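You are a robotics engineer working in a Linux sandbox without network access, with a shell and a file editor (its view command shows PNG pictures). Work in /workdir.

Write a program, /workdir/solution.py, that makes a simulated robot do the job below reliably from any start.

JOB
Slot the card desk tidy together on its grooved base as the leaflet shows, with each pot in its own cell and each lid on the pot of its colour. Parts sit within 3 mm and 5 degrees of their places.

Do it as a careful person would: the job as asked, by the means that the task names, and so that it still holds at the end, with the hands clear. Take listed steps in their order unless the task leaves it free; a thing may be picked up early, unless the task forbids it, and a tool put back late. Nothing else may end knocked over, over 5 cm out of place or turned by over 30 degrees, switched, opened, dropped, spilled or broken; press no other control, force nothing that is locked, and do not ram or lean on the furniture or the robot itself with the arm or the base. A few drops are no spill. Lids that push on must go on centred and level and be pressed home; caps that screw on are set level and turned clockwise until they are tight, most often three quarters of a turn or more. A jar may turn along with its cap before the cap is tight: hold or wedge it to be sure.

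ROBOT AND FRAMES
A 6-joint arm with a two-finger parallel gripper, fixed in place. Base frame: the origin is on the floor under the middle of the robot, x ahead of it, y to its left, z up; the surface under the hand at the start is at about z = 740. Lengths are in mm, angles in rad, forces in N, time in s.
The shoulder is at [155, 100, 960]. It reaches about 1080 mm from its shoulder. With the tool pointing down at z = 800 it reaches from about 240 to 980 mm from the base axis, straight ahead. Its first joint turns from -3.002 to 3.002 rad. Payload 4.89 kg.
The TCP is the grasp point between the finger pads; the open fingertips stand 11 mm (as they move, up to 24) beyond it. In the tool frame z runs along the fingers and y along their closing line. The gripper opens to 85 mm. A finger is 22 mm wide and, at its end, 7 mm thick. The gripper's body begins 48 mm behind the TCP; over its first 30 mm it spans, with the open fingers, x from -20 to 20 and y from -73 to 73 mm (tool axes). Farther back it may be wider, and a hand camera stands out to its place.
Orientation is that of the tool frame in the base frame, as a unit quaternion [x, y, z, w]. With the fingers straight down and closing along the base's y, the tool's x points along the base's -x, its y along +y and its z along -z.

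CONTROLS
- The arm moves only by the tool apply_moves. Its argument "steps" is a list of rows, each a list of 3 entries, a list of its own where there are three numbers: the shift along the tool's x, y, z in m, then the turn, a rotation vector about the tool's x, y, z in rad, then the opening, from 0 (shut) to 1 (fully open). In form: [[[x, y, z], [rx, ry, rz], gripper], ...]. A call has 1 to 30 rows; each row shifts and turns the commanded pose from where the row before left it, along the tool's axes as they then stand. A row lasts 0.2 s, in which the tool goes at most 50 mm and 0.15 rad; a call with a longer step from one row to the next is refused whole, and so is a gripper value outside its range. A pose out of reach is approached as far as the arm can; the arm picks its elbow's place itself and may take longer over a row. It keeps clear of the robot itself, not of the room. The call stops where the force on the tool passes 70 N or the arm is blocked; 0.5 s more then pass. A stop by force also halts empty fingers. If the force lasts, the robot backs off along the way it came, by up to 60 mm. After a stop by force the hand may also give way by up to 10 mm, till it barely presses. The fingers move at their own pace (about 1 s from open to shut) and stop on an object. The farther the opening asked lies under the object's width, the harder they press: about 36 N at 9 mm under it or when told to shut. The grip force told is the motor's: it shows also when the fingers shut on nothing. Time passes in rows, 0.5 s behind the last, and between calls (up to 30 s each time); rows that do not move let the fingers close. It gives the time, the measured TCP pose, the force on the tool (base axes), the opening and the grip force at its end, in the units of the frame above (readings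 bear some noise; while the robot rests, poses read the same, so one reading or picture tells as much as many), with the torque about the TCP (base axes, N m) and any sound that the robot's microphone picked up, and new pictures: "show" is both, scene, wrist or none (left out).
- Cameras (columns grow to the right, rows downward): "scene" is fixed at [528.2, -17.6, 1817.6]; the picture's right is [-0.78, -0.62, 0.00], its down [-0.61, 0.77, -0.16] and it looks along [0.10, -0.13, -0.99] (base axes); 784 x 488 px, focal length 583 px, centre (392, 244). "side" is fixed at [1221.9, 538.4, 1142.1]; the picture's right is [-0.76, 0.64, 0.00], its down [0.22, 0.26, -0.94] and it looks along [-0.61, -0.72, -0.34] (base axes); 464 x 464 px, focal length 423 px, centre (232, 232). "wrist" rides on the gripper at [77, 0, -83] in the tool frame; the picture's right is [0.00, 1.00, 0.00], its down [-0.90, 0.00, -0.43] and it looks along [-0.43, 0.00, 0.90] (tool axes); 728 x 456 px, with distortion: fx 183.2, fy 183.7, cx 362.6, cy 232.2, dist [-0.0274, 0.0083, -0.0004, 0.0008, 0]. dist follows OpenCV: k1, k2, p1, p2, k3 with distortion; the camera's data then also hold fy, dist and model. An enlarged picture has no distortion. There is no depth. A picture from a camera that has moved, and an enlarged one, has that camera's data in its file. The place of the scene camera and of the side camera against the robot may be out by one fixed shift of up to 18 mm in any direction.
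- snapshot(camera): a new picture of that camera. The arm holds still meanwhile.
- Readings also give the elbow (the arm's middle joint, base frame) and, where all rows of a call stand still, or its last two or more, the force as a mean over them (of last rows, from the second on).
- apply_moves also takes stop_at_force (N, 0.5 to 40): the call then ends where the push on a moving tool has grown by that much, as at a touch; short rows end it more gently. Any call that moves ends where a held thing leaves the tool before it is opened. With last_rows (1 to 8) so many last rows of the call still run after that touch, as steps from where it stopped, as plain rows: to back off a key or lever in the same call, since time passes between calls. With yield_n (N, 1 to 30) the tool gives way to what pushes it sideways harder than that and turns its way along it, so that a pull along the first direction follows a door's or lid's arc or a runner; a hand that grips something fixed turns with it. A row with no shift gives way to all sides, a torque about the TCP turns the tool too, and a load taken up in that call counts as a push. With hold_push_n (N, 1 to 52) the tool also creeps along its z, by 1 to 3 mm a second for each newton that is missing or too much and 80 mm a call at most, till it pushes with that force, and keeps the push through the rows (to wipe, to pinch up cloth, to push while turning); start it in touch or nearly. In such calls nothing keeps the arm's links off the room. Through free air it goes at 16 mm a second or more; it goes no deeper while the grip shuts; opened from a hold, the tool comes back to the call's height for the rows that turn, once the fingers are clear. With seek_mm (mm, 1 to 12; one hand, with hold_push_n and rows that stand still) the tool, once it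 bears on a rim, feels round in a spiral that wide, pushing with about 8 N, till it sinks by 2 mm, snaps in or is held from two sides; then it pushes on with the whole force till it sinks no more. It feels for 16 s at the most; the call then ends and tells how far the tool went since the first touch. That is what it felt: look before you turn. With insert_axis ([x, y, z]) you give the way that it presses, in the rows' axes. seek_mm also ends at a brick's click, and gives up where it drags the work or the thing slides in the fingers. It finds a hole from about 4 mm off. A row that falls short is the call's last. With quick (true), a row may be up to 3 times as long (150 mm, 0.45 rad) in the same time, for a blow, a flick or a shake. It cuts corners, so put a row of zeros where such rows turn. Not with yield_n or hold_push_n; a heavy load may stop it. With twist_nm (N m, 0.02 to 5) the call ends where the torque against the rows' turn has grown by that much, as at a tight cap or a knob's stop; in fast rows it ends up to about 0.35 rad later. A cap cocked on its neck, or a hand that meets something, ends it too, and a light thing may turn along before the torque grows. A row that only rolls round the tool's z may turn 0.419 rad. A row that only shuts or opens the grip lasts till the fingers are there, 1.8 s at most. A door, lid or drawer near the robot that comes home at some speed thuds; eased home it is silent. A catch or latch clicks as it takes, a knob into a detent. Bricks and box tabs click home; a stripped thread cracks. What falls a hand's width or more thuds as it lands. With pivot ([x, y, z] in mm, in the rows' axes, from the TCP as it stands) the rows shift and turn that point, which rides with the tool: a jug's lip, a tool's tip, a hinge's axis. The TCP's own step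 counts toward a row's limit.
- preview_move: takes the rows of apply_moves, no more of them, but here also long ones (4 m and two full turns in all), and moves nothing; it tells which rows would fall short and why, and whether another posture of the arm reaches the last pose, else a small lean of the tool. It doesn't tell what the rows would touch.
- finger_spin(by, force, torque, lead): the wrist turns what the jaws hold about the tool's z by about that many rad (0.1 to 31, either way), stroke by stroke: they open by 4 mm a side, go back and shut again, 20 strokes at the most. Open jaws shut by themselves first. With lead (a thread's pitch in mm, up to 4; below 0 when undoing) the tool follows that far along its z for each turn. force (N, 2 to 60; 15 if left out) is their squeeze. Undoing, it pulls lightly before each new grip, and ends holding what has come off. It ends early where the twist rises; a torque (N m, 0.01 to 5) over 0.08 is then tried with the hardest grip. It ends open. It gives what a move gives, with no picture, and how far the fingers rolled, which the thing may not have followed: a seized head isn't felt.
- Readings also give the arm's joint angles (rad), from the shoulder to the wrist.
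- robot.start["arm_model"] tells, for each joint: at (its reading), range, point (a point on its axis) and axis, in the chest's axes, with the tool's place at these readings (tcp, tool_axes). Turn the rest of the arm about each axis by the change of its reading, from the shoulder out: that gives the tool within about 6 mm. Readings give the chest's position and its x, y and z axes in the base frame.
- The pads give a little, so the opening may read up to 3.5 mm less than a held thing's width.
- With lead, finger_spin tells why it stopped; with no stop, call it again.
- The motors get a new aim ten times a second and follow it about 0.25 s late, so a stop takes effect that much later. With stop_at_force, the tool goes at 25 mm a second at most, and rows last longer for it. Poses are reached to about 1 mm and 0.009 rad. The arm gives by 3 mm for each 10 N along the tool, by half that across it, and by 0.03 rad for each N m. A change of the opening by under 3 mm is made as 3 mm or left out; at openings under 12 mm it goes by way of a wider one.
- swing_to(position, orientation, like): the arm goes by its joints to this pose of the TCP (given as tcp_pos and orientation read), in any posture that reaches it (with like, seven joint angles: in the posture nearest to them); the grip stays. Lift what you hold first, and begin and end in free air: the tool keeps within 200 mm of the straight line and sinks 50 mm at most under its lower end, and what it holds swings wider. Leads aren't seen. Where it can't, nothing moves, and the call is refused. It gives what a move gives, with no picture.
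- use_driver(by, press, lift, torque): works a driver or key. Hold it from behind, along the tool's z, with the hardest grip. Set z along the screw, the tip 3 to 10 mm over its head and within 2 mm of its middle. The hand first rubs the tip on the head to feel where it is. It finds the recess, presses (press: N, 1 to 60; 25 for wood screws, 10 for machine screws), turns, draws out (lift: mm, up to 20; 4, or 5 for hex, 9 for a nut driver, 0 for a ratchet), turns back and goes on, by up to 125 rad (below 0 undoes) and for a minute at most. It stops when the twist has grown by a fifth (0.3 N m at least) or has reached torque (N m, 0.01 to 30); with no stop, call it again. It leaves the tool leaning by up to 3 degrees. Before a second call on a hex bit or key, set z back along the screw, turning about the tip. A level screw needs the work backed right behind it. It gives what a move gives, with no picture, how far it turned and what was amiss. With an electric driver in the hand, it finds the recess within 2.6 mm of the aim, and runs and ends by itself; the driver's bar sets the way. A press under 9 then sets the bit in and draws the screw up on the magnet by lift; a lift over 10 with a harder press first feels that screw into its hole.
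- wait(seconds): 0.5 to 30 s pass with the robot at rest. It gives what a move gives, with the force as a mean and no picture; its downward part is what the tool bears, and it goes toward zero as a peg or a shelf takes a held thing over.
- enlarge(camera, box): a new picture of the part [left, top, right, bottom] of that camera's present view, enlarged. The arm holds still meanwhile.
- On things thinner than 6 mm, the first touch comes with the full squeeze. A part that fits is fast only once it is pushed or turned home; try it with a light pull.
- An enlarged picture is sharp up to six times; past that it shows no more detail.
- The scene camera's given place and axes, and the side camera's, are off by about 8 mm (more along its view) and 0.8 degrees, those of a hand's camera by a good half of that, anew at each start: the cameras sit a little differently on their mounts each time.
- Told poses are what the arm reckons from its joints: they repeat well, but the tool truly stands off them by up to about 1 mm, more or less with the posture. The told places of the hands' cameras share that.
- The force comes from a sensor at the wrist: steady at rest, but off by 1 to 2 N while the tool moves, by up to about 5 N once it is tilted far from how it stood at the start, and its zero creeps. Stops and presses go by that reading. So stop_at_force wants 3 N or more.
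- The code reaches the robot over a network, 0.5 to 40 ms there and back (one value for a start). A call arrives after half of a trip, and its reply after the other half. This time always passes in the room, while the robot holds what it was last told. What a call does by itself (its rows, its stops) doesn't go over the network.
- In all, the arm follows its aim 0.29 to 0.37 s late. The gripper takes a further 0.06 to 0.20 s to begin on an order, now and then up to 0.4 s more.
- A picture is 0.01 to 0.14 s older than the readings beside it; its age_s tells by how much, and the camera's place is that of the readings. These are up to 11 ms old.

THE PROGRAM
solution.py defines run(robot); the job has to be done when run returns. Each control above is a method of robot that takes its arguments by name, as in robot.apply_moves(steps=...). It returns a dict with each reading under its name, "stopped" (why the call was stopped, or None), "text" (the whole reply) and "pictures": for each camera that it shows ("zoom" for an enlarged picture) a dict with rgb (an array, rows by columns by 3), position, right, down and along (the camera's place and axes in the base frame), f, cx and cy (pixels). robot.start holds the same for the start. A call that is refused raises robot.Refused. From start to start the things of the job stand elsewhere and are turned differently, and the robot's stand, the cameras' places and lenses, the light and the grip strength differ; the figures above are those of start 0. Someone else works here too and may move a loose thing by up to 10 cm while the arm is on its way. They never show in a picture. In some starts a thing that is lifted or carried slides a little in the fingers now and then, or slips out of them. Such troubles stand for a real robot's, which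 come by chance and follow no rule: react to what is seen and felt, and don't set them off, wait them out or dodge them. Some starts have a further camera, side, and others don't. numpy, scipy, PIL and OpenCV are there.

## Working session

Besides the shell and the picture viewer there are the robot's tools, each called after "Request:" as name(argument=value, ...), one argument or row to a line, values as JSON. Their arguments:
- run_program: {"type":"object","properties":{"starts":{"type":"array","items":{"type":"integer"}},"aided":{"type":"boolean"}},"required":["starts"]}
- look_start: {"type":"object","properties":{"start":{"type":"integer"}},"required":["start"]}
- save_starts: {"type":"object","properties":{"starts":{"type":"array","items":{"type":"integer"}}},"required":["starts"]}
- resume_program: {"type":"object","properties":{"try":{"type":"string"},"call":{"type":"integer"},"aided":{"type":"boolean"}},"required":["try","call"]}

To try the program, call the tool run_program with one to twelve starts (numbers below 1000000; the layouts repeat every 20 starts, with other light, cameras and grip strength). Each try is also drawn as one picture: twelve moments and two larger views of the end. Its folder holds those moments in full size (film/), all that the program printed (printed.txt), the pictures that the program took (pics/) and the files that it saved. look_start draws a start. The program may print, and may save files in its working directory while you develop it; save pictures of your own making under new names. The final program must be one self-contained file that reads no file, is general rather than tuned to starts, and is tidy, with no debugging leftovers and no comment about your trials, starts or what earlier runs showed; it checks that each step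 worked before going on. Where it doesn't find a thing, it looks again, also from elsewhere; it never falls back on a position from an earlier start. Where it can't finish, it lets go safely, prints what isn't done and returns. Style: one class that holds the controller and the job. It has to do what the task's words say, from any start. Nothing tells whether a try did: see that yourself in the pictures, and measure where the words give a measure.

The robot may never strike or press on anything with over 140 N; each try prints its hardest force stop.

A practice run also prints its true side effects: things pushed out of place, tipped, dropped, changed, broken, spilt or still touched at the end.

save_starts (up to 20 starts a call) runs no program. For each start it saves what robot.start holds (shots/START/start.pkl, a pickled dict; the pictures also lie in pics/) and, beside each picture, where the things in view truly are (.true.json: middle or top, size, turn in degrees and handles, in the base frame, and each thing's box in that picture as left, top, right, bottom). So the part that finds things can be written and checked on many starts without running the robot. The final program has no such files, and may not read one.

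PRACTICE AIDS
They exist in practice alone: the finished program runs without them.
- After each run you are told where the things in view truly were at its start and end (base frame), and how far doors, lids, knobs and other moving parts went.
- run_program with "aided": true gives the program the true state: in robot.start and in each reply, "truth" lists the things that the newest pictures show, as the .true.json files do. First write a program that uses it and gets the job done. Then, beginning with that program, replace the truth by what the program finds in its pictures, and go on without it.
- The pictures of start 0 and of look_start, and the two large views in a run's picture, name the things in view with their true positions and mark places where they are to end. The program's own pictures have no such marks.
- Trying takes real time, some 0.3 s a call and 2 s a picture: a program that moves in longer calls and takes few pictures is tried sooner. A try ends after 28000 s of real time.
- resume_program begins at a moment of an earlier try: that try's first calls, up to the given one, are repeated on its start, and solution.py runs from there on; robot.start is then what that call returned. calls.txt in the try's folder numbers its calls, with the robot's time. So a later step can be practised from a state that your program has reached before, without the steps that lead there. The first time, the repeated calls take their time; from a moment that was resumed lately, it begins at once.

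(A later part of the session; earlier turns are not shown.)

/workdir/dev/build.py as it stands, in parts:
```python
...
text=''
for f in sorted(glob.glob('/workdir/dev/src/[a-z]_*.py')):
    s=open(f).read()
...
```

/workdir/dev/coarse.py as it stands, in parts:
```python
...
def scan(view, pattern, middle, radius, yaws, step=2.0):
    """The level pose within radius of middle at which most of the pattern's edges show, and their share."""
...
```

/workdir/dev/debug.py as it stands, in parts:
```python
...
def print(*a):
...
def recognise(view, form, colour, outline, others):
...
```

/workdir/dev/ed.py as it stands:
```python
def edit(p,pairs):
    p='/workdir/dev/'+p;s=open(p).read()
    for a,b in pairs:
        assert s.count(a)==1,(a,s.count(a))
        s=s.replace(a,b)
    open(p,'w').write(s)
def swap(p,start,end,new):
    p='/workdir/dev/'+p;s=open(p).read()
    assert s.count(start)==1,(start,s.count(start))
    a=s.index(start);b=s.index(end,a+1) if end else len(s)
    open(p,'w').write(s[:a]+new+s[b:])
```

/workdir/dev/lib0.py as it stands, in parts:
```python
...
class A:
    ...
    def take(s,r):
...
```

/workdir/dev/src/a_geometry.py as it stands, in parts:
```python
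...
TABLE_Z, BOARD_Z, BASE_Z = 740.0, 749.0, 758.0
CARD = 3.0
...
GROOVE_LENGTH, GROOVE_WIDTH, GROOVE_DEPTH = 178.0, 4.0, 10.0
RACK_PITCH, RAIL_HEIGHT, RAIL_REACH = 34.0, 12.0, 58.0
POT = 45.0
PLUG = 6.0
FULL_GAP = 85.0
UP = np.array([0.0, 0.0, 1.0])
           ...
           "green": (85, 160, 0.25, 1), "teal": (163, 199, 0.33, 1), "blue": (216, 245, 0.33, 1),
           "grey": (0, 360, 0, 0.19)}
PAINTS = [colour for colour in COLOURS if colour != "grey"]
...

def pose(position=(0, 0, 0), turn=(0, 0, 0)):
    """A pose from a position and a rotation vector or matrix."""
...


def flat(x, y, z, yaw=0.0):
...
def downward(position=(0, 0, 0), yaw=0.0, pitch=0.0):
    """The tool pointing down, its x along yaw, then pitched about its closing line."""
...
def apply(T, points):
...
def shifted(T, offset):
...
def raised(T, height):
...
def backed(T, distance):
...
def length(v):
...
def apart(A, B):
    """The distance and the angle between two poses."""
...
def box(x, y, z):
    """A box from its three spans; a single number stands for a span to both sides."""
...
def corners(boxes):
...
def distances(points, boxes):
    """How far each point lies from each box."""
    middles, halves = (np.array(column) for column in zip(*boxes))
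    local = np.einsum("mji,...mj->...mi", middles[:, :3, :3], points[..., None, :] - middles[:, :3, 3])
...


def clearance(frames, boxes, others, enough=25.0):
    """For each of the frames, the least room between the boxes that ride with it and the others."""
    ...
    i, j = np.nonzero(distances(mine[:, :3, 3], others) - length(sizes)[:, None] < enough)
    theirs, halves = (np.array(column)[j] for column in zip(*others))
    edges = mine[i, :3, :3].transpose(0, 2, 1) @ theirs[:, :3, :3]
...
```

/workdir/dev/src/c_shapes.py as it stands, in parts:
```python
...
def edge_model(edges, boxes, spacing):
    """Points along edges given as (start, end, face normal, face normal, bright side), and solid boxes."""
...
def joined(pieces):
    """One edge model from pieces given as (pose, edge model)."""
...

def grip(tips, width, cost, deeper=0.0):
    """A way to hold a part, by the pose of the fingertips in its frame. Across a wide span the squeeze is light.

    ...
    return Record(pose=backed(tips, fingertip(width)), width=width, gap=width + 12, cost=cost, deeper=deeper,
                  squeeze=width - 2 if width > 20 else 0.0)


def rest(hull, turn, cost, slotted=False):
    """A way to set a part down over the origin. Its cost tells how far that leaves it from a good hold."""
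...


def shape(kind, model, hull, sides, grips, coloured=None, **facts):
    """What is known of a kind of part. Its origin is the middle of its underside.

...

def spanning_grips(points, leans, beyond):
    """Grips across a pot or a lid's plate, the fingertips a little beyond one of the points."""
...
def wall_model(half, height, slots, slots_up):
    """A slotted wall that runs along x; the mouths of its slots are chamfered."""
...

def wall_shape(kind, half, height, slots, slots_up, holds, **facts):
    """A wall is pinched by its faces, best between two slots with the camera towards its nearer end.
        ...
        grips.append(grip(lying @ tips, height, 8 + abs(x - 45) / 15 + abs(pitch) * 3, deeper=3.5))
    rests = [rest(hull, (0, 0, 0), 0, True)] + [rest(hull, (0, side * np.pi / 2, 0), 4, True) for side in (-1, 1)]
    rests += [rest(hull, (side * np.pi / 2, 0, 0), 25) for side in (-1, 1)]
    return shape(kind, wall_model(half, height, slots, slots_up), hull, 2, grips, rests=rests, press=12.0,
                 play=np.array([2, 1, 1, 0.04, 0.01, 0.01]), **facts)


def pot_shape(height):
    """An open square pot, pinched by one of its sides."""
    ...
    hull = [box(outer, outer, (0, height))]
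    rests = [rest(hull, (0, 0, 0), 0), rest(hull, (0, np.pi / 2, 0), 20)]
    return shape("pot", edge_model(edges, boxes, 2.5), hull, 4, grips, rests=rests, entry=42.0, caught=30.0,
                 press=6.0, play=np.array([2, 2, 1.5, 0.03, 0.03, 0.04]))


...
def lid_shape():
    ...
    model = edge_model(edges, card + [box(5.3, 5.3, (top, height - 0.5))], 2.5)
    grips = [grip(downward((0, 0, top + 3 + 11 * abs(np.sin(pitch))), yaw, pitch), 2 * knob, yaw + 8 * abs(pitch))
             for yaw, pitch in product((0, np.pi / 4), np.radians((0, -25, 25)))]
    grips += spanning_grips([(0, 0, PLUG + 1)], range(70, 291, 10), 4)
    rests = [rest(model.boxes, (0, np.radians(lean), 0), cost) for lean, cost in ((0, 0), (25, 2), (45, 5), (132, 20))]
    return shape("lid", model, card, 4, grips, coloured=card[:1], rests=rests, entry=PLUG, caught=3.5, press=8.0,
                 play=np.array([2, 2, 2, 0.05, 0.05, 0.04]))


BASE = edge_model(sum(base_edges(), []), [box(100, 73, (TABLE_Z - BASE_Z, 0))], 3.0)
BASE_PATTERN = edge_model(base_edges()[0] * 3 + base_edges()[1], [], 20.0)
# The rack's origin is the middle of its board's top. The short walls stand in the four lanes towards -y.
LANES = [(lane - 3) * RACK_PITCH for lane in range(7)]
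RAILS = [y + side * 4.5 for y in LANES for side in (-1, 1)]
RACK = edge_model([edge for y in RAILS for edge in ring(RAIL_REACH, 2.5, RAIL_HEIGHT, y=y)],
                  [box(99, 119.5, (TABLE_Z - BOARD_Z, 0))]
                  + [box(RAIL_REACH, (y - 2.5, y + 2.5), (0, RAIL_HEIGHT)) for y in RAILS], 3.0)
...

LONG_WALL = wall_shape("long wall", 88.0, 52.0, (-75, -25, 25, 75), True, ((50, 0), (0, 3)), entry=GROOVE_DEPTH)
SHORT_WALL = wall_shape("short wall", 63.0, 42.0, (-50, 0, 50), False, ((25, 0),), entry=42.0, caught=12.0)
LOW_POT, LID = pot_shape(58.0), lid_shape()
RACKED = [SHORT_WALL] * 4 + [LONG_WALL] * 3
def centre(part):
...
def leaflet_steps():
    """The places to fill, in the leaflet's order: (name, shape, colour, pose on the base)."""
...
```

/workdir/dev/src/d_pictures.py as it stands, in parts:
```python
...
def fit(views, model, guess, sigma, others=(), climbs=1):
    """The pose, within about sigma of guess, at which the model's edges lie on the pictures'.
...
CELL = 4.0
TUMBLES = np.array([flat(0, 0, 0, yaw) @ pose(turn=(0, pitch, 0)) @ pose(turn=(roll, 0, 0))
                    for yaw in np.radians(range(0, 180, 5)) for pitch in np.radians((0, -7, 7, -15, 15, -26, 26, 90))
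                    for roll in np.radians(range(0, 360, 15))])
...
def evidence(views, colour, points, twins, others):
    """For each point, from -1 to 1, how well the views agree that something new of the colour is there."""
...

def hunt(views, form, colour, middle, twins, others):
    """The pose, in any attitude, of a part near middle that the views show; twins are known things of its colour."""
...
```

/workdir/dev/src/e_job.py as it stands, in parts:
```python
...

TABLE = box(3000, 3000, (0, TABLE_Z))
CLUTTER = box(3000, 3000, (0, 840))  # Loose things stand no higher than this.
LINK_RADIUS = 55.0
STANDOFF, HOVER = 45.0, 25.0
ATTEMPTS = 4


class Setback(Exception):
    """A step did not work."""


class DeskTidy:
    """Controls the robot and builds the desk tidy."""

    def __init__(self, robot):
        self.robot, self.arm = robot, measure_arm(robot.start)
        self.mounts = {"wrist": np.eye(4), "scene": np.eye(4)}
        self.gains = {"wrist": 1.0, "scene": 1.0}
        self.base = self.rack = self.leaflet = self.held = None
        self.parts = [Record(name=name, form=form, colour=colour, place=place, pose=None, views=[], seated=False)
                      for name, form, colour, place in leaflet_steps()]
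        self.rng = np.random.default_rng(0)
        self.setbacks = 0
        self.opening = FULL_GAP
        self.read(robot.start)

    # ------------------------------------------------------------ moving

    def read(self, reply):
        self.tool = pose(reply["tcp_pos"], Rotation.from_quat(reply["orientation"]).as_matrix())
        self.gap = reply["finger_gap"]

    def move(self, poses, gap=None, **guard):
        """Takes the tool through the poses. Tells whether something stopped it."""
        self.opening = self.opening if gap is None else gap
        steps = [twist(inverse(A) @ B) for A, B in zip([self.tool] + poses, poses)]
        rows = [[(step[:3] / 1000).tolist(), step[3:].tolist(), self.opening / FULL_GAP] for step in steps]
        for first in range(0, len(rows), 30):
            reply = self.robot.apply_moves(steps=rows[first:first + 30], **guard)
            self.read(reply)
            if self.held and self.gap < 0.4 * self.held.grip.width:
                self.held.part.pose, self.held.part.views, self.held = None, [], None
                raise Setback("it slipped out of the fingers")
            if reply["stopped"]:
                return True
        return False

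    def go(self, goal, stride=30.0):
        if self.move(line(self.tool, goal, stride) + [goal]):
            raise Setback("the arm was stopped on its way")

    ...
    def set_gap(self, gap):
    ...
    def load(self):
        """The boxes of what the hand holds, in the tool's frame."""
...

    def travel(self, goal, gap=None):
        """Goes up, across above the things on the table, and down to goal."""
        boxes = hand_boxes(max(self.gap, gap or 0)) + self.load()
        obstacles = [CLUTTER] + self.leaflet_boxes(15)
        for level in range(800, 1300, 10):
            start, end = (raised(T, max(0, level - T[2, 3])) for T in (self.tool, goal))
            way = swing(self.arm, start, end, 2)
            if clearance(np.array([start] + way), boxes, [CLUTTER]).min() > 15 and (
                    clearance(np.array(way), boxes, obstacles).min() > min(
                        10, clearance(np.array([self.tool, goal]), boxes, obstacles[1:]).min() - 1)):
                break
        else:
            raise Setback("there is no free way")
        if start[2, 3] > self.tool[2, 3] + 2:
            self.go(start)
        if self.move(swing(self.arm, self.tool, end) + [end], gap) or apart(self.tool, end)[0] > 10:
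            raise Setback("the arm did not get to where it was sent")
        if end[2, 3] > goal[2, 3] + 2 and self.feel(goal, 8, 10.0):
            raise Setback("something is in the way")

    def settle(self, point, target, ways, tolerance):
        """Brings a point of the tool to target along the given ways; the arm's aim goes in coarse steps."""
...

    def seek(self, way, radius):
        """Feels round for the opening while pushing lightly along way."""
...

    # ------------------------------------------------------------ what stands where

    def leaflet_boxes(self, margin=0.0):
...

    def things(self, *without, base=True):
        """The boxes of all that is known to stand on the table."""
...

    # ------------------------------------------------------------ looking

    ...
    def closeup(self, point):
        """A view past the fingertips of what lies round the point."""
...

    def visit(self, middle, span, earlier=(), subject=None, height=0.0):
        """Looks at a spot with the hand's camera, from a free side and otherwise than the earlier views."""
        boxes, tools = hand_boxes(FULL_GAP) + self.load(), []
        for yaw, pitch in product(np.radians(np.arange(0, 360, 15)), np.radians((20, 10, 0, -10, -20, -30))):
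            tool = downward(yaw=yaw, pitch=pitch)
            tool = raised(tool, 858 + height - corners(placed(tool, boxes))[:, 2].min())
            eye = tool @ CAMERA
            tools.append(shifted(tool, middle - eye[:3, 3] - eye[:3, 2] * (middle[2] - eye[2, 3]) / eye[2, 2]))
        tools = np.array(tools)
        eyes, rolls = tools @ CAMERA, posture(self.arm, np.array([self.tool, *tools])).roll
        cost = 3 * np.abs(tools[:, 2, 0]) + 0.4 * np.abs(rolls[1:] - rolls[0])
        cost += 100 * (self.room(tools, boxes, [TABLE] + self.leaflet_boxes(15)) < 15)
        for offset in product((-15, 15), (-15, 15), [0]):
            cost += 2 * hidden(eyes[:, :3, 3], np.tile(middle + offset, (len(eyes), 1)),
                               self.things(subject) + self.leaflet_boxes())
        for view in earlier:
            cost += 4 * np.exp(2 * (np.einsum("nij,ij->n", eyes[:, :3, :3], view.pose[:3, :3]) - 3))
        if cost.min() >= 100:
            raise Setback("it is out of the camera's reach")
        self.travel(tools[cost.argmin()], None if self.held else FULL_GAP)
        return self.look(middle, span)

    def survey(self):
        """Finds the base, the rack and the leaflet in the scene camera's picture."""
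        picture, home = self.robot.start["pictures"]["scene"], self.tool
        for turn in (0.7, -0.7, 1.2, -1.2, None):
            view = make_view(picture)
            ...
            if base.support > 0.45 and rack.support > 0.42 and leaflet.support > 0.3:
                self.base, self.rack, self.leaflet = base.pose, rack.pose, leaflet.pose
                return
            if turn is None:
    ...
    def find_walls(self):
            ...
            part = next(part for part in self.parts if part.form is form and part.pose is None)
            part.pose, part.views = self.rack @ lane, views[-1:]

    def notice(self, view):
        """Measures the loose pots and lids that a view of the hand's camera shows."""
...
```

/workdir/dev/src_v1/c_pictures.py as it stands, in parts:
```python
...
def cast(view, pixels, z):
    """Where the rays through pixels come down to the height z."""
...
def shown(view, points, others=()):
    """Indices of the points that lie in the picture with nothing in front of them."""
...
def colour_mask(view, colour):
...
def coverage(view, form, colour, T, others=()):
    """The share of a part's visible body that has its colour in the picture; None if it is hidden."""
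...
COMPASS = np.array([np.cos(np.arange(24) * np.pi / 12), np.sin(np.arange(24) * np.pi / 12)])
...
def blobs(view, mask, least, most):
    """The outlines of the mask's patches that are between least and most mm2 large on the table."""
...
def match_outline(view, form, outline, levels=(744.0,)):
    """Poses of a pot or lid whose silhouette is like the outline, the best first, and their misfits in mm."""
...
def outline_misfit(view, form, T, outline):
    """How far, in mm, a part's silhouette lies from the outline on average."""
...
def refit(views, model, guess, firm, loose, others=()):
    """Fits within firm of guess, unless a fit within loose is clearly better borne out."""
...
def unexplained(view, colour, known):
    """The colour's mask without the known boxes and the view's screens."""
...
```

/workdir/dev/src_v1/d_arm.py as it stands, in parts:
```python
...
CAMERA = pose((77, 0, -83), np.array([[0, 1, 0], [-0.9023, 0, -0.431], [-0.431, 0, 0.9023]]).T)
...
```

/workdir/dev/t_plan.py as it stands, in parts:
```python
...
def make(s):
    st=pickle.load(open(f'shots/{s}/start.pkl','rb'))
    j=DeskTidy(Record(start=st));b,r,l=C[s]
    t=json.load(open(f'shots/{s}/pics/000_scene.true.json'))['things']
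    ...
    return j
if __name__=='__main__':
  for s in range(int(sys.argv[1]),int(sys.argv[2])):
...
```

```bash
cd /workdir; cat > /tmp/e1.py <<'E'
import sys; sys.path.insert(0,'dev')
from ed import *
swap('src/c_shapes.py','def rest(hull, turn','def shape(kind','''def rests(hull, turn, cost, slotted=False):
    """Ways to set a part down on the rack, in a lane or on the rails, for a new hold.

    The cost tells how far that leaves it from a good hold.
    """
    points = apply(pose(turn=turn), corners(hull))
    middle = (points.min(0) + points.max(0)) / 2
    stance = pose(-np.array([*middle[:2], points[:, 2].min()]), turn)
    spots = (product(LANES, [0], (0, 180)) if slotted else
             product(np.array(LANES[1:]) - RACK_PITCH / 2, [RAIL_HEIGHT], range(0, 360, 30)))
    return [Record(pose=flat(x, y, z, np.radians(yaw)) @ stance, cost=cost + abs(x) / 25, slotted=slotted)
            for (y, z, yaw), x in product(spots, (0, -25, 25))]


def fit_of(entry, caught, press, stride):
    """How a part goes into an opening: how deep, under which height it is sure to be in, with what force,
    and in which steps along its x and y the opening is felt for."""
    return Record(entry=entry, caught=caught, press=press, stride=np.array(stride))


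''')
swap('src/c_shapes.py','def shape(kind','def spanning_grips','''def shape(kind, model, hull, sides, grips, rests, seat, play, coloured=None):
    """What is known of a kind of part. Its origin is the middle of its underside.

    sides is the order of its symmetry, and play how far off it may be from where it is expected.
    """
    rng = np.random.default_rng(0)
    body = [apply(middle, rng.uniform(-1, 1, (int(np.prod(half) / 25) + 1, 3)) * np.maximum(half - 1.2, 0))
            for middle, half in coloured or model.boxes]
    bounds = middle, half = box(*np.column_stack([corners(model.boxes).min(0), corners(model.boxes).max(0)]))
    halo = apply(middle, np.array(list(product(np.linspace(-1, 1, 5), repeat=3))) * (half + 7) * (half > CARD))
    turns = [flat(0, 0, 0, 2 * np.pi * k / sides) for k in range(sides)]
    grips = [g for g in grips if clearance(g.pose[None], hand_boxes(g.gap), model.boxes)[0] > 1]
    return Record(kind=kind, model=model, hull=corners(hull), body=np.concatenate(body), bounds=bounds, half=half,
                  halo=np.unique(halo[distances(halo, [bounds])[:, 0] > 5], axis=0), turns=turns, seat=seat,
                  play=np.array(play), grips=[replaced(g, pose=turn @ g.pose) for turn in turns for g in grips],
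                  rests=[replaced(rest, pose=rest.pose @ turn) for turn in turns for rest in rests])


''')
edit('src/c_shapes.py',[
('def wall_shape(kind, half, height, slots, slots_up, holds, **facts):','def wall_shape(kind, half, height, slots, slots_up, holds, seat):'),
('''    rests = [rest(hull, (0, 0, 0), 0, True)] + [rest(hull, (0, side * np.pi / 2, 0), 4, True) for side in (-1, 1)]
    rests += [rest(hull, (side * np.pi / 2, 0, 0), 25) for side in (-1, 1)]
    return shape(kind, wall_model(half, height, slots, slots_up), hull, 2, grips, rests=rests, press=12.0,
                 play=np.array([2, 1, 1, 0.04, 0.01, 0.01]), **facts)
''','''    stands = rests(hull, (0, 0, 0), 0, True) + rests(hull, (0, np.pi / 2, 0), 4, True)
    return shape(kind, wall_model(half, height, slots, slots_up), hull, 2, grips,
                 stands + rests(hull, (np.pi / 2, 0, 0), 12), seat, (2, 1, 1, 0.04, 0.01, 0.01))
'''),
('''    rests = [rest(hull, (0, 0, 0), 0), rest(hull, (0, np.pi / 2, 0), 20)]
    return shape("pot", edge_model(edges, boxes, 2.5), hull, 4, grips, rests=rests, entry=42.0, caught=30.0,
                 press=6.0, play=np.array([2, 2, 1.5, 0.03, 0.03, 0.04]))
''','''    stands = rests(hull, (0, 0, 0), 0) + rests(hull, (0, np.pi / 2, 0), 8)
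    return shape("pot", edge_model(edges, boxes, 2.5), hull, 4, grips, stands, fit_of(42.0, 30.0, 6.0, (1.3, 1.3)),
                 (2, 2, 1.5, 0.03, 0.03, 0.04))
'''),
('''    rests = [rest(model.boxes, (0, np.radians(lean), 0), cost) for lean, cost in ((0, 0), (25, 2), (45, 5), (132, 20))]
    return shape("lid", model, card, 4, grips, coloured=card[:1], rests=rests, entry=PLUG, caught=3.5, press=8.0,
                 play=np.array([2, 2, 2, 0.05, 0.05, 0.04]))
''','''    stands = [rest for lean, cost in ((0, 0), (25, 2), (45, 5), (132, 12))
              for rest in rests(model.boxes, (0, np.radians(lean), 0), cost)]
    return shape("lid", model, card, 4, grips, stands, fit_of(PLUG, 3.5, 8.0, (1.0, 1.0)), (2, 2, 2, 0.05, 0.05, 0.04),
                 coloured=card[:1])
'''),
('''LONG_WALL = wall_shape("long wall", 88.0, 52.0, (-75, -25, 25, 75), True, ((50, 0), (0, 3)), entry=GROOVE_DEPTH)
SHORT_WALL = wall_shape("short wall", 63.0, 42.0, (-50, 0, 50), False, ((25, 0),), entry=42.0, caught=12.0)
''','''SLIT = fit_of(GROOVE_DEPTH, 4.0, 4.0, (0.0, 0.7))
LONG_WALL = wall_shape("long wall", 88.0, 52.0, (-75, -25, 25, 75), True, ((50, 0), (0, 3)), SLIT)
SHORT_WALL = wall_shape("short wall", 63.0, 42.0, (-50, 0, 50), False, ((25, 0),), fit_of(42.0, 12.0, 12.0, (3.0, 2.0)))
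'''),
('''LANES = [(lane - 3) * RACK_PITCH for lane in range(7)]
''',''),
])
edit('src/a_geometry.py',[
('''POT = 45.0
''','''LANES = [(lane - 3) * RACK_PITCH for lane in range(7)]
POT = 45.0
'''),
('''"grey": (0, 360, 0, 0.19)}''','''"grey": (0, 360, 0, 0.16)}'''),
('''def pose(position''','''def replaced(record, **changes):
    return Record(**{**vars(record), **changes})


def column(records, name):
    return np.array([getattr(record, name) for record in records])


def pose(position'''),
('(np.array(column) for column in zip(*boxes))','(np.array(entries) for entries in zip(*boxes))'),
('(np.array(column)[j] for column in zip(*others))','(np.array(entries)[j] for entries in zip(*others))'),
])
swap('src/d_pictures.py','def hunt(views',None,'''def hunt(views, form, colour, middle, twins, others, guesses=()):
    """The pose, in any attitude, of a part near middle that the views show; twins are known things of its colour."""
    size = np.array([100, 100, 60])
    origin = np.array([*(middle[:2] - CELL * 50), TABLE_Z + 2 - 6 * CELL])
    points = origin + CELL * np.indices(size).reshape(3, -1).T
    volume = np.float32(evidence(views, colour, points, twins, others))
    volume[points[:, 2] < TABLE_Z - 2] = -1
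    hub = form.hull.mean(0)
    inner, outer = form.body[::len(form.body) // 60 + 1] - hub, form.halo - hub
    crowd = cv2.blur(np.maximum(volume, 0).reshape(size), (5, 5)).ravel()
    spots = np.argsort(-volume - crowd)[:2500:5]
    strides, scores = np.array([size[1] * size[2], size[2], 1]), []

    def cells(offsets):
        return np.int32(np.round(offsets / CELL)) @ strides

    for T in TUMBLES:
        inside, outside = (volume.take(spots[:, None] + cells(apply(T, body)), mode="clip") for body in (inner, outer))
        scores.append(inside.mean(1) - 0.5 * np.maximum(outside + 0.3, 0).mean(1))
    scores, tried, best = np.array(scores), [], Record(merit=0.0)
    for guess in [*guesses, *(shifted(TUMBLES[k], points[spots[scores[k].argmax()]]) @ pose(-hub)
                              for k in np.argsort(-scores.max(1))[:400])]:
        if len(tried) < 16 and all(min(length(apply(guess @ turn, form.hull) - apply(other, form.hull)).max()
                                       for turn in form.turns) > 14 for other in tried):
            tried.append(guess)
            found = fit(views, form.model, guess, (3, 3, 3, 0.12, 0.06, 0.06), twins + others, 2)
            body = apply(found.pose, inner + hub)
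            found.merit = found.support * (0.7 + 0.3 * volume.take(cells(body - origin), mode="clip").mean())
            if np.median(distances(body, twins + others).min(1)) > 0.7 and found.asked > 40:
                best = max(best, found, key=lambda option: option.merit)
    return best
''')
E
python3 /tmp/e1.py; cd dev/src; time python3 -c "
from d_pictures import *
for f in (LONG_WALL,SHORT_WALL,LOW_POT,LID,pot_shape(92.)):
    import collections
    print(f.kind,len(f.grips),len(f.rests),collections.Counter((g.width,round(g.cost)) for g in f.grips))
"
```

```text
long wall 992 600 Counter({(3.0, 5): 104, (3.0, 6): 96, (3.0, 8): 88, (3.0, 4): 80, (3.0, 7): 76, (3.0, 9): 76, (52.0, 10): 64, (3.0, 10): 56, (52.0, 11): 56, (52.0, 13): 48, (52.0, 12): 48, (3.0, 3): 40, (3.0, 2): 36, (3.0, 12): 24, (3.0, 11): 24, (3.0, 1): 20, (3.0, 13): 16, (52.0, 8): 16, (3.0, 14): 8, (52.0, 9): 8, (3.0, 0): 4, (3.0, 15): 4})
short wall 684 600 Counter({(42.0, 11): 64, (3.0, 7): 56, (3.0, 6): 56, (3.0, 8): 56, (3.0, 10): 48, (3.0, 5): 44, (3.0, 9): 44, (3.0, 4): 40, (42.0, 10): 40, (3.0, 2): 36, (3.0, 3): 32, (42.0, 12): 32, (3.0, 12): 28, (3.0, 11): 28, (3.0, 1): 20, (3.0, 13): 16, (42.0, 9): 16, (3.0, 15): 8, (3.0, 14): 8, (42.0, 8): 8, (3.0, 0): 4})
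pot 232 1728 Counter({(45.0, 6): 192, (3.0, 2): 16, (3.0, 3): 16, (3.0, 0): 8})
lid 208 3456 Counter({(45.0, 6): 184, (15.7, 3): 8, (15.7, 4): 8, (15.7, 0): 4, (15.7, 1): 4})
pot 152 1728 Counter({(45.0, 6): 112, (3.0, 2): 16, (3.0, 3): 16, (3.0, 0): 8})
real	0m1.157s
user	0m1.189s
sys	0m0.063s
```

```bash
cd /workdir; cat > /tmp/e2.py <<'E'
import sys; sys.path.insert(0,'dev')
from ed import *
P='src/e_job.py'
swap(P,'TABLE = box(','class Setback','''TABLE = box(3000, 3000, (0, TABLE_Z))
CLUTTER = box(3000, 3000, (0, 840))  # Loose things stand no higher than this.
LINK_RADIUS = 55.0
STANDOFF, HOVER = 45.0, 25.0
TAPS = np.array([(0, 0), (0, 1), (0, -1), (0, 0), (1, 0), (-1, 0), (1, 1), (-1, -1), (1, -1), (-1, 1),
                 (0, 2), (0, -2), (2, 0), (-2, 0)])
ATTEMPTS = 12


''')
swap(P,'    def __init__','    def go(','''    def __init__(self, robot):
        self.robot, self.arm = robot, measure_arm(robot.start)
        self.mounts = {"wrist": np.eye(4), "scene": np.eye(4)}
        self.gains = {"wrist": 1.0, "scene": 1.0}
        self.base = self.rack = self.leaflet = self.held = None
        self.parts = [Record(name=name, form=form, colour=colour, place=place, pose=None, spot=None,
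                             sure=False, seated=False, error=0.0) for name, form, colour, place in leaflet_steps()]
        self.rng = np.random.default_rng(0)
        self.setbacks = 0
        self.opening = FULL_GAP
        self.read(robot.start)
        self.aside = self.tool

    # ------------------------------------------------------------ moving

    def read(self, reply):
        self.tool = pose(reply["tcp_pos"], Rotation.from_quat(reply["orientation"]).as_matrix())
        self.gap = reply["finger_gap"]
        self.gripping = reply["grip_force"] > 5

    def move(self, poses, gap=None, **guard):
        """Takes the tool through the poses. Tells whether something stopped it."""
        self.opening = self.opening if gap is None else gap
        steps = [twist(inverse(A) @ B) for A, B in zip([self.tool] + poses, poses)]
        rows = [[(step[:3] / 1000).tolist(), step[3:].tolist(), self.opening / FULL_GAP] for step in steps]
        for first in range(0, len(rows), 30):
            reply = self.robot.apply_moves(steps=rows[first:first + 30], **guard)
            self.read(reply)
            if self.held and (self.gap < 0.4 * self.held.grip.width or not self.gripping):
                self.forget(self.unhand())
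                raise Setback("it slipped out of the fingers")
            if reply["stopped"]:
                return True
        return False

''')
swap(P,'    def travel(','    def settle(','''    def travel(self, goal, gap=None):
        """Goes up, across above the things on the table, and down to goal."""
        boxes = hand_boxes(max(self.gap, gap or 0)) + self.load()
        below, leaflet = [CLUTTER] + self.things(), self.leaflet_boxes(15)
        margin = min(10, self.room(np.array([self.tool, goal]), boxes, leaflet).min() - 1)
        for level in range(800, 1300, 10):
            start, end = (raised(T, max(0, level - T[2, 3])) for T in (self.tool, goal))
            way = np.array([start] + swing(self.arm, start, end, 2))
            if self.room(way, boxes, below).min() > 15 and self.room(way, boxes, leaflet).min() > margin:
                break
        else:
            raise Setback("there is no free way")
        if start[2, 3] > self.tool[2, 3] + 2:
            self.go(start)
        if self.move(swing(self.arm, self.tool, end) + [end], gap) or apart(self.tool, end)[0] > 10:
            raise Setback("the arm did not get to where it was sent")
        if end[2, 3] > goal[2, 3] + 2 and self.feel(goal, 8, 10.0):
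            raise Setback("something is in the way")

''')
swap(P,'    def seek(','    # ------------------------------------------------------------ what stands','')
swap(P,'    def things(','    # ------------------------------------------------------------ looking','''    def solids(self, parts):
        return [b for part in parts if part.pose is not None for b in placed(part.pose, part.form.model.boxes)]

    def things(self, *without, base=True, rack=True):
        """The boxes of all that is known to stand on the table."""
        return (placed(self.base, BASE.boxes) * base + placed(self.rack, RACK.boxes) * rack
                + self.solids(part for part in self.parts if not any(part is other for other in without)))

    def twins(self, part):
        """The other parts of the same colour."""
        return [other for other in self.parts if other.colour == part.colour and other is not part]

    def forget(self, part):
        part.spot, part.pose, part.sure = centre(part), None, False

    def room(self, tools, boxes, obstacles):
        """The room round the hand and the arm at each of the tool poses."""
        links = distances(posture(self.arm, tools).links, obstacles).min((1, 2)) - LINK_RADIUS
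        return np.minimum(links, clearance(tools, boxes, obstacles))

''')
swap(P,'    def visit(','    def survey(','''    def visit(self, middle, span, earlier=(), subject=None, height=0.0):
        """Looks at a spot with the hand's camera, from a free side and otherwise than the earlier views."""
        boxes, tools = hand_boxes(FULL_GAP) + self.load(), []
        level = max(858 + height, corners(self.things())[:, 2].max() + 18)
        for yaw, pitch in product(np.radians(np.arange(0, 360, 15)), np.radians((20, 10, 0, -10, -20, -30))):
            tool = downward(yaw=yaw, pitch=pitch)
            tool = raised(tool, level - corners(placed(tool, boxes))[:, 2].min())
            eye = tool @ CAMERA
            tools.append(shifted(tool, middle - eye[:3, 3] - eye[:3, 2] * (middle[2] - eye[2, 3]) / eye[2, 2]))
        tools = np.array(tools)
        eyes, arm = tools @ CAMERA, posture(self.arm, tools)
        cost = 3 * np.abs(tools[:, 2, 0]) + 0.4 * np.abs(arm.roll - posture(self.arm, self.tool[None]).roll)
        cost += 100 * (~arm.reached | (self.room(tools, boxes, [TABLE] + self.leaflet_boxes(15)) < 15))
        for offset in product((-15, 15), (-15, 15), [0]):
            cost += 2 * hidden(eyes[:, :3, 3], np.tile(middle + offset, (len(eyes), 1)),
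                               self.things(subject) + self.leaflet_boxes())
        for view in earlier:
            cost += 4 * np.exp(2 * (np.einsum("nij,ij->n", eyes[:, :3, :3], view.pose[:3, :3]) - 3))
        if cost.min() >= 100:
            raise Setback("it is out of the camera's reach")
        self.travel(tools[cost.argmin()], None if self.held else FULL_GAP)
        view = self.look(middle, span)
        view.screens += placed(self.tool, self.load())
        return view

''')
edit(P,[('''        picture, home = self.robot.start["pictures"]["scene"], self.tool
''','''        picture, home = self.robot.start["pictures"]["scene"], self.tool
'''),
('''self.base, self.rack, self.leaflet = base.pose, rack.pose, leaflet.pose
''','''self.base, self.rack, self.leaflet, self.aside = base.pose, rack.pose, leaflet.pose, self.tool
'''),
('part.pose, part.views = self.rack @ lane, views[-1:]','part.pose, part.sure = self.rack @ lane, True')])
swap(P,'    def notice(',None,'''    def track_base(self, view, guess):
        """Measures the base, with what is seated on it, near guess. Tells whether the view bears that out."""
        seated = [part for part in self.parts if part.seated]
        model = joined([(np.eye(4), BASE)] + [(part.place, part.form.model) for part in seated])
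        whole = fit([view], model, guess, (2, 2, 0.05, 0.0002, 0.0002, 0.015), self.things(*seated, base=False))
        if whole.support < 0.5:
            return False
        lying = [inverse(self.base) @ part.pose for part in seated]
        others = self.things(*seated, base=False) + placed(whole.pose, model.boxes[1:])
        found = fit([view], BASE, whole.pose, (0.7, 0.7, 0.05, 0.0002, 0.0002, 0.005), others, 0)
        self.base = flat(*found.pose[:2, 3], BASE_Z, heading(found.pose))
        for part, offset in zip(seated, lying):
            part.pose = self.base @ offset
        return True

    def find_base(self):
        """Looks whether the base has been moved, and where to."""
        views = []
        for _ in range(4):
            views.append(self.visit(self.base[:3, 3], 150, views, height=40))
            yaws = heading(self.base) + np.radians(np.arange(-50, 51, 2))
            found = scan(views[-1], BASE_PATTERN, self.base[:3, 3], 130, yaws)
            if self.track_base(views[-1], found.pose) or self.track_base(views[-1], self.base):
                return
        raise Setback("the base is not seen clearly")

    def measure(self, part, view, play=1.0):
        """Refines a part's pose with a new view. Tells whether the view bears it out."""
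        form, others = part.form, self.things(part)
        found = refit([view], form.model, part.pose, form.play * play, 2.5 * form.play, others)
        share = coverage(view, form, part.colour, found.pose, others)
        part.sure = found.support > 0.45 and (share is None or share > 0.6)
        if part.sure:
            part.pose = found.pose
        return part.sure

    def notice(self, view):
        """Measures the loose pots and lids that stand upright in a view of the hand's camera."""
        for colour in PAINTS:
            kin = [part for part in self.parts if part.colour == colour]
            loose = [part for part in kin if not part.seated]
            for outline in blobs(view, colour_mask(view, colour), 600, 12000):
                if len(shown(view, cast(view, outline, BASE_Z))) < 0.8 * len(outline):
                    continue
                if any(part.sure and outline_misfit(view, part.form, part.pose, outline) < 2 for part in kin):
                    continue
                options = [(recognise(view, part.form, colour, outline, self.things(*loose)), part) for part in loose]
                found, part = max(options, key=lambda option: option[0].merit, default=(None, None))
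                if part and found.merit > 0.6 and found.pose[2, 2] > 0.85 and found.pose[2, 3] < BOARD_Z + 3:
                    part.pose, part.sure = found.pose, True

    def patches(self, part, view, least):
        """The outlines of what has the part's colour in a view and is no other part, and where they lie."""
        known = self.solids(twin for twin in self.twins(part) if twin.sure)
        outlines = blobs(view, unexplained(view, part.colour, known), least, 15000)
        return [(outline, cast(view, outline.mean(0), BASE_Z + 10)) for outline in outlines]

    def sightings(self, part):
        """Spots where the scene camera shows the part's colour, the likeliest first."""
        middle = apply(self.base, (120, 0, 0)) if part.spot is None else part.spot
        view = self.look(middle, 380, "scene")

        def doubt(patch):
            outline, spot = patch
            return length(spot - middle) / 300 + (0 if part.form.thin else match_outline(view, part.form, outline)[1][0])

        return [spot for _, spot in sorted(self.patches(part, view, 300), key=doubt)]

    def haunts(self, part):
        """Spots to look at for a part: where it was last, where its colour shows, and then all round."""
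        yield from self.sightings(part)[:2] if part.spot is None else [part.spot]
        self.travel(self.aside)
        yield from self.sightings(part)[:4]
        middle = self.base[:3, 3] if part.spot is None else part.spot
        yield from (middle + 170 * (1 + self.setbacks % 2) * np.array([*way, 0]) for way in COMPASS.T[::3])

    def search(self, part, spot, guesses):
        """Looks for a part round a spot, from as many sides as it takes."""
        views, spot = [], np.array([*spot[:2], BASE_Z + 10])
        for _ in range(4):
            views.append(self.visit(spot, 130 if self.setbacks else 100, views, height=30 * bool(self.setbacks)))
            if not self.setbacks:
                self.notice(views[-1])
            near = [hint for view in views for _, hint in self.patches(part, view, 200) if length(hint - spot) < 150]
            if part.sure or len(views) == 2 and not near:
                return
            if len(views) == 1:
                spot = min(near, key=lambda hint: length(hint - spot), default=spot)
        twins = self.twins(part)
        found = hunt(views, part.form, part.colour, spot, self.solids(twins), self.things(*twins), guesses)
        if found.merit > 0.55:
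            part.pose, part.sure = found.pose, True

    def locate(self, part):
        """Finds a part that is not known to be where it was."""
        guesses = [self.base @ part.place] * bool(self.setbacks)
        if part.pose is not None:
            guesses.insert(0, part.pose)
            self.forget(part)
        for spot in self.haunts(part):
            with suppress(Setback):
                self.search(part, spot, guesses)
            if part.sure:
                return
        raise Setback("it is not in sight")

    def take_stock(self):
        """Finds the pots and lids, so that the hand can keep clear of them."""
        for part in self.parts:
            if not part.sure:
                with suppress(Setback):
                    self.locate(part)

    # ------------------------------------------------------------ choosing a hold

    def effort(self, tools, gaps, part):
        """How awkward it is to bring the hand to each of the tool poses and away; infinite where it can't be done."""
        obstacles = self.things(part) + [TABLE] + self.leaflet_boxes()
        room = np.where(tools[:, 2, 2] < -0.44, 25.0, 0.0)
        for back, up in ((0, 0), (STANDOFF, 0), (STANDOFF, 75), (0, 115), (15, 0), (30, 0), (0, 20), (0, 55)):
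            stage = raised(backed(tools, back), up)
            room[~posture(self.arm, stage).reached] = 0
            for gap in np.unique(gaps):
                left = (room > 1) & (gaps == gap)
                room[left] = np.minimum(room[left], self.room(stage[left], hand_boxes(gap), obstacles))
        cost = np.maximum(5 - room, 0) + np.maximum(25 - clearance(tools, HOUSING, self.leaflet_boxes()), 0) / 5
        cost += 2 * (1 + tools[:, 2, 2]) + np.maximum(np.abs(posture(self.arm, tools).roll) - 2.7, 0) * 10
        return np.where(room > 1, cost + self.setbacks * self.rng.uniform(0, 0.7, len(tools)), np.inf)

    def pickings(self, part, where, grips):
        """For each grip, the cost of taking the part from a pose."""
        return self.effort(where @ column(grips, "pose"), column(grips, "gap"), part) + column(grips, "cost")

    def placings(self, part, grips):
        """For each of the part's turns and each grip, the cost of seating it."""
        return np.array([self.effort(self.base @ part.place @ turn @ column(grips, "pose"), column(grips, "gap"), part)
                         for turn in part.form.turns])

    def choose_rest(self, part, grip):
        """Where to set down a part that is held by grip so as to get a better hold, and what that costs."""
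        form = part.form
        goals = self.rack @ column(form.rests, "pose")
        cost = self.effort(goals @ grip.pose, grip.gap, part) + column(form.rests, "cost")
        cost[clearance(goals, [form.bounds], self.things(part, rack=False) + self.leaflet_boxes()) < 15] = np.inf
        likely = np.argsort(cost + self.rng.uniform(0, 2, len(cost)))[:8]
        if np.isinf(cost[likely[0]]):
            return None, np.inf
        seating = self.placings(part, form.grips).min(0)
        totals = [cost[k] + min((self.pickings(part, goals[k], form.grips) + seating).min(), 30) for k in likely]
        return form.rests[likely[np.argmin(totals)]], min(totals)

    def choose_grip(self, part):
        """The best grip: one with which the part can be seated, or else set down for a better one."""
        grips = part.form.grips
        taking = self.pickings(part, part.pose, grips)
        cost = taking + self.placings(part, grips).min(0)
        for k in np.argsort(taking)[:np.isfinite(taking).sum()]:
            if cost.min() < taking[k] + 12:
                break
            cost[k] = min(cost[k], taking[k] + 6 + self.choose_rest(part, grips[k])[1])
        if np.isinf(cost.min()):
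            raise Setback("there is no way to take hold of it")
        return grips[cost.argmin()]

    # ------------------------------------------------------------ picking up

    def pick(self, part):
        grip = self.choose_grip(part)
        part.sure = False
        self.travel(backed(part.pose @ grip.pose, STANDOFF), grip.gap)
        if not self.measure(part, self.closeup(centre(part))):
            raise Setback("it is no longer where it was")
        tool = part.pose @ grip.pose
        if apart(backed(tool, STANDOFF), self.tool)[0] > 8:
            raise Setback("it has shifted")
        part.sure = False
        self.go(backed(tool, STANDOFF - 5))
        try:
            self.grasp(tool, grip)
        except Setback:
            self.set_gap(grip.gap)
            self.go(backed(self.tool, STANDOFF), 10.0)
            raise
        # The pads square the part up between them.
        askew = twist(inverse(tool) @ self.tool) * (1, 0, 1, 0, 1, grip.round)
        self.held = Record(part=part, grip=grip, pose=inverse(nudged(grip.pose, askew)), tries=0)
        part.pose = None
        self.go(raised(self.tool, 15), 5.0)

    def grasp(self, tool, grip):
        """Brings the open fingers to the tool pose and shuts them on the part."""
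        if self.feel(tool, 6) and apart(self.tool, tool)[0] > 2.5:
            raise Setback("the fingers met something")
        self.settle((0, 0, 0), tool[:3, 3], np.eye(3), 1.0)
        if grip.deeper:
            growth = fingertip(grip.width) - fingertip(grip.gap)
            self.feel(backed(tool, -grip.deeper - growth), 4, 1.0)
            self.go(backed(self.tool, growth + 0.5))
        self.set_gap(grip.squeeze)
        if not self.gripping or abs(self.gap - grip.width) > 0.6 * min(grip.width, 6):
            raise Setback("the fingers missed it")

    def unhand(self):
        """Notes that the held part is on its own from here on."""
        part, part.pose, self.held = self.held.part, self.tool @ self.held.pose, None
        return part

    def release(self):
        gap = self.held.grip.gap
        self.unhand()
        self.set_gap(gap)
        self.go(backed(self.tool, STANDOFF), 10.0)
        self.go(raised(self.tool, 40))

    # ------------------------------------------------------------ putting down

    def check_hold(self, view):
        """Measures how the part sits in the fingers. A pinched wall shows the camera its edge only."""
        held, form = self.held, self.held.part.form
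        model, spin = joined([(held.pose, form.model)]), 0.03 if held.grip.round else 0.005
        if form.thin and held.grip.width == CARD:
            found = fit([view], model, self.tool, (0.1, 0.5, 0.1, 0.005, 0.0005, 0.004))
        else:
            found = refit([view], model, self.tool, (0.4, 0.5, 0.4, 0.005, 0.008, spin), (3, 0.6, 3, 0.02, 0.07, 0.03))
        held.pose = inverse(self.tool) @ found.pose @ held.pose

    def hover(self, goal, height):
        """Carries the part to above a goal and gives a view of both."""
        self.travel(raised(goal, height + HOVER) @ inverse(self.held.pose))
        view = self.closeup(goal[:3, 3] + UP * (height + HOVER))
        self.check_hold(view)
        view.screens += placed(self.tool @ self.held.pose, self.held.part.form.model.boxes)
        return view

    def socket(self, part, view):
        """The part's place, as the things that it goes into are seen to stand."""
        kinds = {"long wall": (), "short wall": ("long wall",), "pot": ("long wall", "short wall"), "lid": ("pot",)}
        mates = [other for other in self.parts if other.seated and other.form.kind in kinds[part.form.kind]
                 and (part.form is not LID or other.colour == part.colour)]
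        back = inverse(part.place)
        model = joined([(back @ other.place, other.form.model) for other in mates] or [(back, BASE)])
        found = fit([view], model, self.base @ part.place, (2, 2, 0.5, 0.003, 0.003, 0.02),
                    self.things(*mates, base=bool(mates)))
        if found.support < 0.4:
            raise Setback("its place is not seen clearly")
        return found.pose

    def tap(self, tool, point, ways, seat):
        """Lowers a point of the held part as far as the tool pose has it, with small side steps till it sinks in."""
        def height():
            return (apply(self.tool, point) - apply(tool, point))[2]

        highest = 0.0
        for step in TAPS:
            aim = shifted(tool, ways @ (step * seat.stride))
            self.go(raised(aim, height()), 10.0)
            if self.feel(raised(aim, seat.entry + 4), 6, 5.0):
                self.go(raised(self.tool, 4))
            self.settle(point, apply(aim, point), ways * (seat.stride > 0), 0.25 * seat.stride[1])
            self.feel(raised(self.tool, -height() - 5), seat.press, 2.5)
            if height() < max(seat.caught, highest - 0.7 * seat.entry):
                return
            highest = max(highest, height())
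            self.go(raised(self.tool, max(14, seat.entry + 6 - height())), 8.0)
        raise Setback("it does not go in")

    def push_in(self, goal):
        """Lowers a short wall, a pot or a lid straight into its place."""
        self.tap(goal @ inverse(self.held.pose), self.held.pose[:3, 3], goal[:3, :2], self.held.part.form.seat)

    def tip_in(self, goal, butt):
        """Sets a wall into a slit with one corner first; with butt, that corner is drawn to the slit's end."""
        tool, across = goal @ inverse(self.held.pose), goal[:3, 1]
        along = np.cross(across, UP)
        along *= np.sign(along @ (apply(tool, (20, 0, 0)) - apply(goal, self.held.part.form.bounds[0][:3, 3]))) or 1
        hull = apply(goal, self.held.part.form.hull * (1, 0, 1))
        corner = hull[(hull @ (along - UP)).argmax()]
        point, inset = apply(inverse(tool), corner), 5.0 * butt
        tilted = pose(corner - inset * along, np.cross(UP, along) * np.radians(6)) @ pose(-corner) @ tool
        self.tap(tilted, point, np.column_stack([along, across]), SLIT)
        self.go(raised(self.tool, 3))
        if butt:
            self.feel(shifted(self.tool, along * (2.5 + (corner - apply(self.tool, point)) @ along)), 3, 1.0)
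        self.go(pose(apply(self.tool, point), tool[:3, :3]) @ pose(-point), 4.0)
        self.feel(raised(self.tool, -8), 6, 2.0)

    def put(self, part, turn):
        """Seats the held part and looks at the result."""
        view = self.hover(self.base @ part.place @ turn, part.form.seat.entry)
        goal = self.socket(part, view) @ turn
        self.held.tries += 1
        if part.form is LONG_WALL:
            self.tip_in(goal, butt=True)
        else:
            self.push_in(goal)
        self.release()
        part.pose = goal
        view = self.look(centre(part), 95)
        self.track_base(view, self.base)
        if not self.measure(part, view, np.array([1, 1, 0.2, 0.2, 0.2, 1])):
            raise Setback("it is not seen in its place")
        if not self.judge(part):
            raise Setback(f"it sits {part.error:.1f} mm off its place")

    def park(self):
        """Sets the held part down on the rack."""
        part = self.held.part
        rest = self.choose_rest(part, replaced(self.held.grip, pose=inverse(self.held.pose)))[0]
        if rest is None:
            raise Setback("there is nowhere to set it down")
        view = self.hover(self.rack @ rest.pose, RAIL_HEIGHT)
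        found = fit([view], RACK, self.rack, (1, 1, 0.3, 0.002, 0.002, 0.005), self.things(rack=False))
        goal = (found.pose if found.support > 0.5 else self.rack) @ rest.pose
        if rest.slotted:
            self.tip_in(goal, butt=False)
        else:
            self.go(raised(goal, HOVER) @ inverse(self.held.pose), 10.0)
            self.feel(raised(self.tool, -HOVER - RAIL_HEIGHT), 3, 2.5)
        self.release()

    def judge(self, part):
        """Notes and tells whether a measured part is in its place."""
        middle = part.form.bounds[0]
        part.error, angle = min((apart(self.base @ part.place @ turn @ middle, part.pose @ middle)
                                 for turn in part.form.turns), key=lambda error: error[1])
        part.seated = part.error < 2.5 + 0.3 * self.setbacks and angle < (0.04 if part.form is LONG_WALL else 0.075)
        return part.seated

    # ------------------------------------------------------------ the whole job

    def persist(self, name, step):
        """Does a step until it works."""
        for self.setbacks in range(ATTEMPTS):
            try:
                return step()
            except (Setback, self.robot.Refused) as trouble:
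                print(f"{name}: {trouble}")
        raise Setback(f"gave up on the {name}")

    def install(self, part):
        """Brings a part to its place from wherever it is, with new holds on the way if need be."""
        if self.setbacks and self.held:
            self.check_hold(self.closeup(apply(self.tool, self.held.pose[:3, 3])))
            self.find_base()
        if not self.held:
            if not part.sure:
                self.locate(part)
                if length(centre(part) - self.base[:3, 3]) < 200:
                    self.find_base()
            if self.judge(part):
                return
            self.pick(part)
        efforts = self.placings(part, [replaced(self.held.grip, pose=inverse(self.held.pose))])
        if np.isinf(efforts.min()) or self.held.tries >= 2:
            self.park()
            raise Setback("it needs another hold")
        self.put(part, part.form.turns[efforts.argmin()])

    def review(self):
        """Looks over the finished tidy. A lid or an open pot that is not in its place is to be seated again."""
        self.setbacks = 0
        self.find_base()
        for part in self.parts:
            if part.form is LID or part.form.kind == "pot" and not self.twins(part):
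                view = self.visit(centre(part), 95, subject=part)
                part.seated = self.measure(part, view, np.array([1, 1, 0.2, 0.2, 0.2, 1])) and self.judge(part)

    def finish(self):
        """Sets down what the hand still holds and takes the hand away."""
        with suppress(Setback, self.robot.Refused):
            if self.held:
                self.park()
        with suppress(Setback, self.robot.Refused):
            if self.held:
                self.feel(raised(self.tool, TABLE_Z - self.tool[2, 3]), 4, 5.0)
                self.release()
        with suppress(Setback, self.robot.Refused):
            if self.base is not None:
                self.travel(self.aside, FULL_GAP)

    def assemble(self):
        for part in self.parts:
            if not part.seated:
                self.persist(part.name, lambda: self.install(part))

    def run(self):
        try:
            self.survey()
            self.persist("base", self.calibrate)
            self.persist("rack", self.find_walls)
            self.setbacks = 0
            self.take_stock()
            self.assemble()
            self.persist("last look", self.review)
            self.assemble()
        except (Setback, self.robot.Refused) as trouble:
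            print(trouble)
        self.finish()
        missing = [part.name for part in self.parts if not part.seated or part.error > 3]
        print("Not in place: " + ", ".join(missing) if missing else "The desk tidy is complete.")


def run(robot):
    DeskTidy(robot).run()
''')
edit('src/c_shapes.py',[
('def grip(tips, width, cost, deeper=0.0):','def grip(tips, width, cost, deeper=0.0, round=False):'),
('squeeze=width - 2 if width > 20 else 0.0)','squeeze=width - 2 if width > 20 else 0.0, round=round)'),
('2 * knob, yaw + 8 * abs(pitch))','2 * knob, yaw + 8 * abs(pitch), round=True)'),
('play=np.array(play), grips','play=np.array(play), thin=half[1] < CARD,\n                  grips'),
])
E
python3 /tmp/e2.py
cat > dev/t_dry.py <<'E'
"""Kinematic dry run: perfect perception, no physics."""
import sys,time;sys.path[:0]=['/workdir/dev/src','/workdir/dev']
from t_plan import *
import e_job
class Dry(DeskTidy):
    rows=0
    def move(s,poses,gap=None,**g):
        if gap is not None: s.opening=gap; s.gap=max(gap,s.width)if gap<s.width+1 else gap
        s.gripping=True; s.rows+=len(poses)
        bad=~posture(s.arm,np.array(poses)).reached
        if bad.any(): s.notes.append(f'unreached{bad.sum()}/{len(bad)}@{sys._getframe(1).f_code.co_name}')
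        s.tool=poses[-1]; return False
    def look(s,*a,**k): return Record(screens=[],pose=s.tool@CAMERA)
    def measure(s,p,v,play=1): p.sure=True; return True
    def check_hold(s,v): pass
    def socket(s,p,v): return s.base@p.place
    def track_base(s,v,g): return True
    def find_base(s): s.visit(s.base[:3,3],150,height=40)
    def locate(s,p):
        vs=[]
        for _ in range(4): vs.append(s.visit(np.array([*centre(p)[:2],768]),100,vs,height=30))
        p.sure=True
    def choose_grip(s,p):
        g=super().choose_grip(p); s.width=g.width
        s.notes.append(f'{p.name[:4]}:{g.cost:.0f}'+(f'w{g.width:.0f}' if g.width>20 else '')+f'/{np.degrees(np.arccos(-(p.pose@g.pose)[2,2])):.0f}'); return g
    def tap(s,tool,*a): s.tool=tool
    def feel(s,goal,f,stride=4.):
        if f==6 and stride==2.0: goal=raised(s.tool,-3)
        if f==3 and stride==2.5: goal=raised(s.tool,-HOVER)
        return super().feel(goal,f,stride)
    def park(s):
        p=s.held.part; super().park(); s.notes.append(f'park(up={p.pose[2,:3].round(1)})')
e_job.fit=lambda v,m,g,*a,**k: Record(pose=g,support=1.)
def dry(n):
    j=make(n); j.__class__=Dry; j.notes=[]; j.width=0
    for p in j.parts: p.sure=True
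    t=json.load(open(f'shots/{n}/pics/000_scene.true.json'))['things']
    for x in t:
        for p in j.parts:
            if p.name==x['name'].replace('card ','') and x['tilt']>60:
                p.pose=flat(*x['centre'],np.radians(x['yaw']))@pose(turn=(0,np.pi/2,0))@inverse(p.form.bounds[0])
    return j
if __name__=='__main__':
  e_job.print=lambda *a: j.notes.append('!'+' '.join(map(str,a)))
  for n in range(int(sys.argv[1]),int(sys.argv[2])):
    j=dry(n);t0=time.time()
    try:
        for p in j.parts:
            if p.pose is None: p.pose=j.base@p.place
            j.persist(p.name,lambda:j.install(p))
        j.review(); j.finish()
    except Setback as e: j.notes.append(str(e))
    print(n,' '.join(j.notes),j.rows,round(time.time()-t0,1),flush=True)
E
(python3 dev/t_dry.py 0 10 > /tmp/d1.txt 2>&1 &  python3 dev/t_dry.py 10 20 > /tmp/d2.txt 2>&1; wait); cat /tmp/d1.txt /tmp/d2.txt | cut -c1-420
```

```text
Traceback (most recent call last):
  File "/workdir/dev/t_dry.py", line 51, in <module>
    j.review(); j.finish()
                ~~~~~~~~^^
  File "/workdir/dev/src/e_job.py", line 609, in finish
    with suppress(Setback, self.robot.Refused):
                           ^^^^^^^^^^^^^^^^^^
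AttributeError: 'types.SimpleNamespace' object has no attribute 'Refused'
Traceback (most recent call last):
  File "/workdir/dev/t_dry.py", line 51, in <module>
    j.review(); j.finish()
                ~~~~~~~~^^
  File "/workdir/dev/src/e_job.py", line 609, in finish
    with suppress(Setback, self.robot.Refused):
                           ^^^^^^^^^^^^^^^^^^
AttributeError: 'types.SimpleNamespace' object has no attribute 'Refused'
```

```bash
cd /workdir; sed -i 's/Record(start=st)/Record(start=st,Refused=ZeroDivisionError)/' dev/t_plan.py; export OMP_NUM_THREADS=1 OPENBLAS_NUM_THREADS=1; (python3 dev/t_dry.py 0 10 > /tmp/d1.txt 2>&1 &  python3 dev/t_dry.py 10 20 > /tmp/d2.txt 2>&1; wait); cat /tmp/d1.txt /tmp/d2.txt | sed 's/ [a-z]*.\?:0\/0//g' | cut -c1-420
```

```text
0 back:2/10 midd:2/10 fron:1/20 1101 22.6
1 1114 25.6
2 fron:1/10 1083 22.9
3 1184 20.7
4 1194 19.6
5 midd:2/10 fron:1/10 1167 18.8
6 back:2/10 midd:2/20 fron:1/20 1136 17.4
7 1139 21.3
8 1139 22.0
9 1164 22.5
10 shor:2/0 1113 24.7
11 1134 25.2
12 back:2/10 midd:2/10 fron:1/20 1090 21.2
13 1106 20.1
14 back:2/10 midd:2/20 fron:2/30 shor:1/10 1147 16.2
15 1170 19.8
16 teal:6w45/0 park(up=[-1.  0.  0.]) !teal pot: it needs another hold teal:3/45 1362 35.2
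17 fron:1/10 teal:3/45 1136 20.4
18 1137 20.8
19 1128 24.1
```

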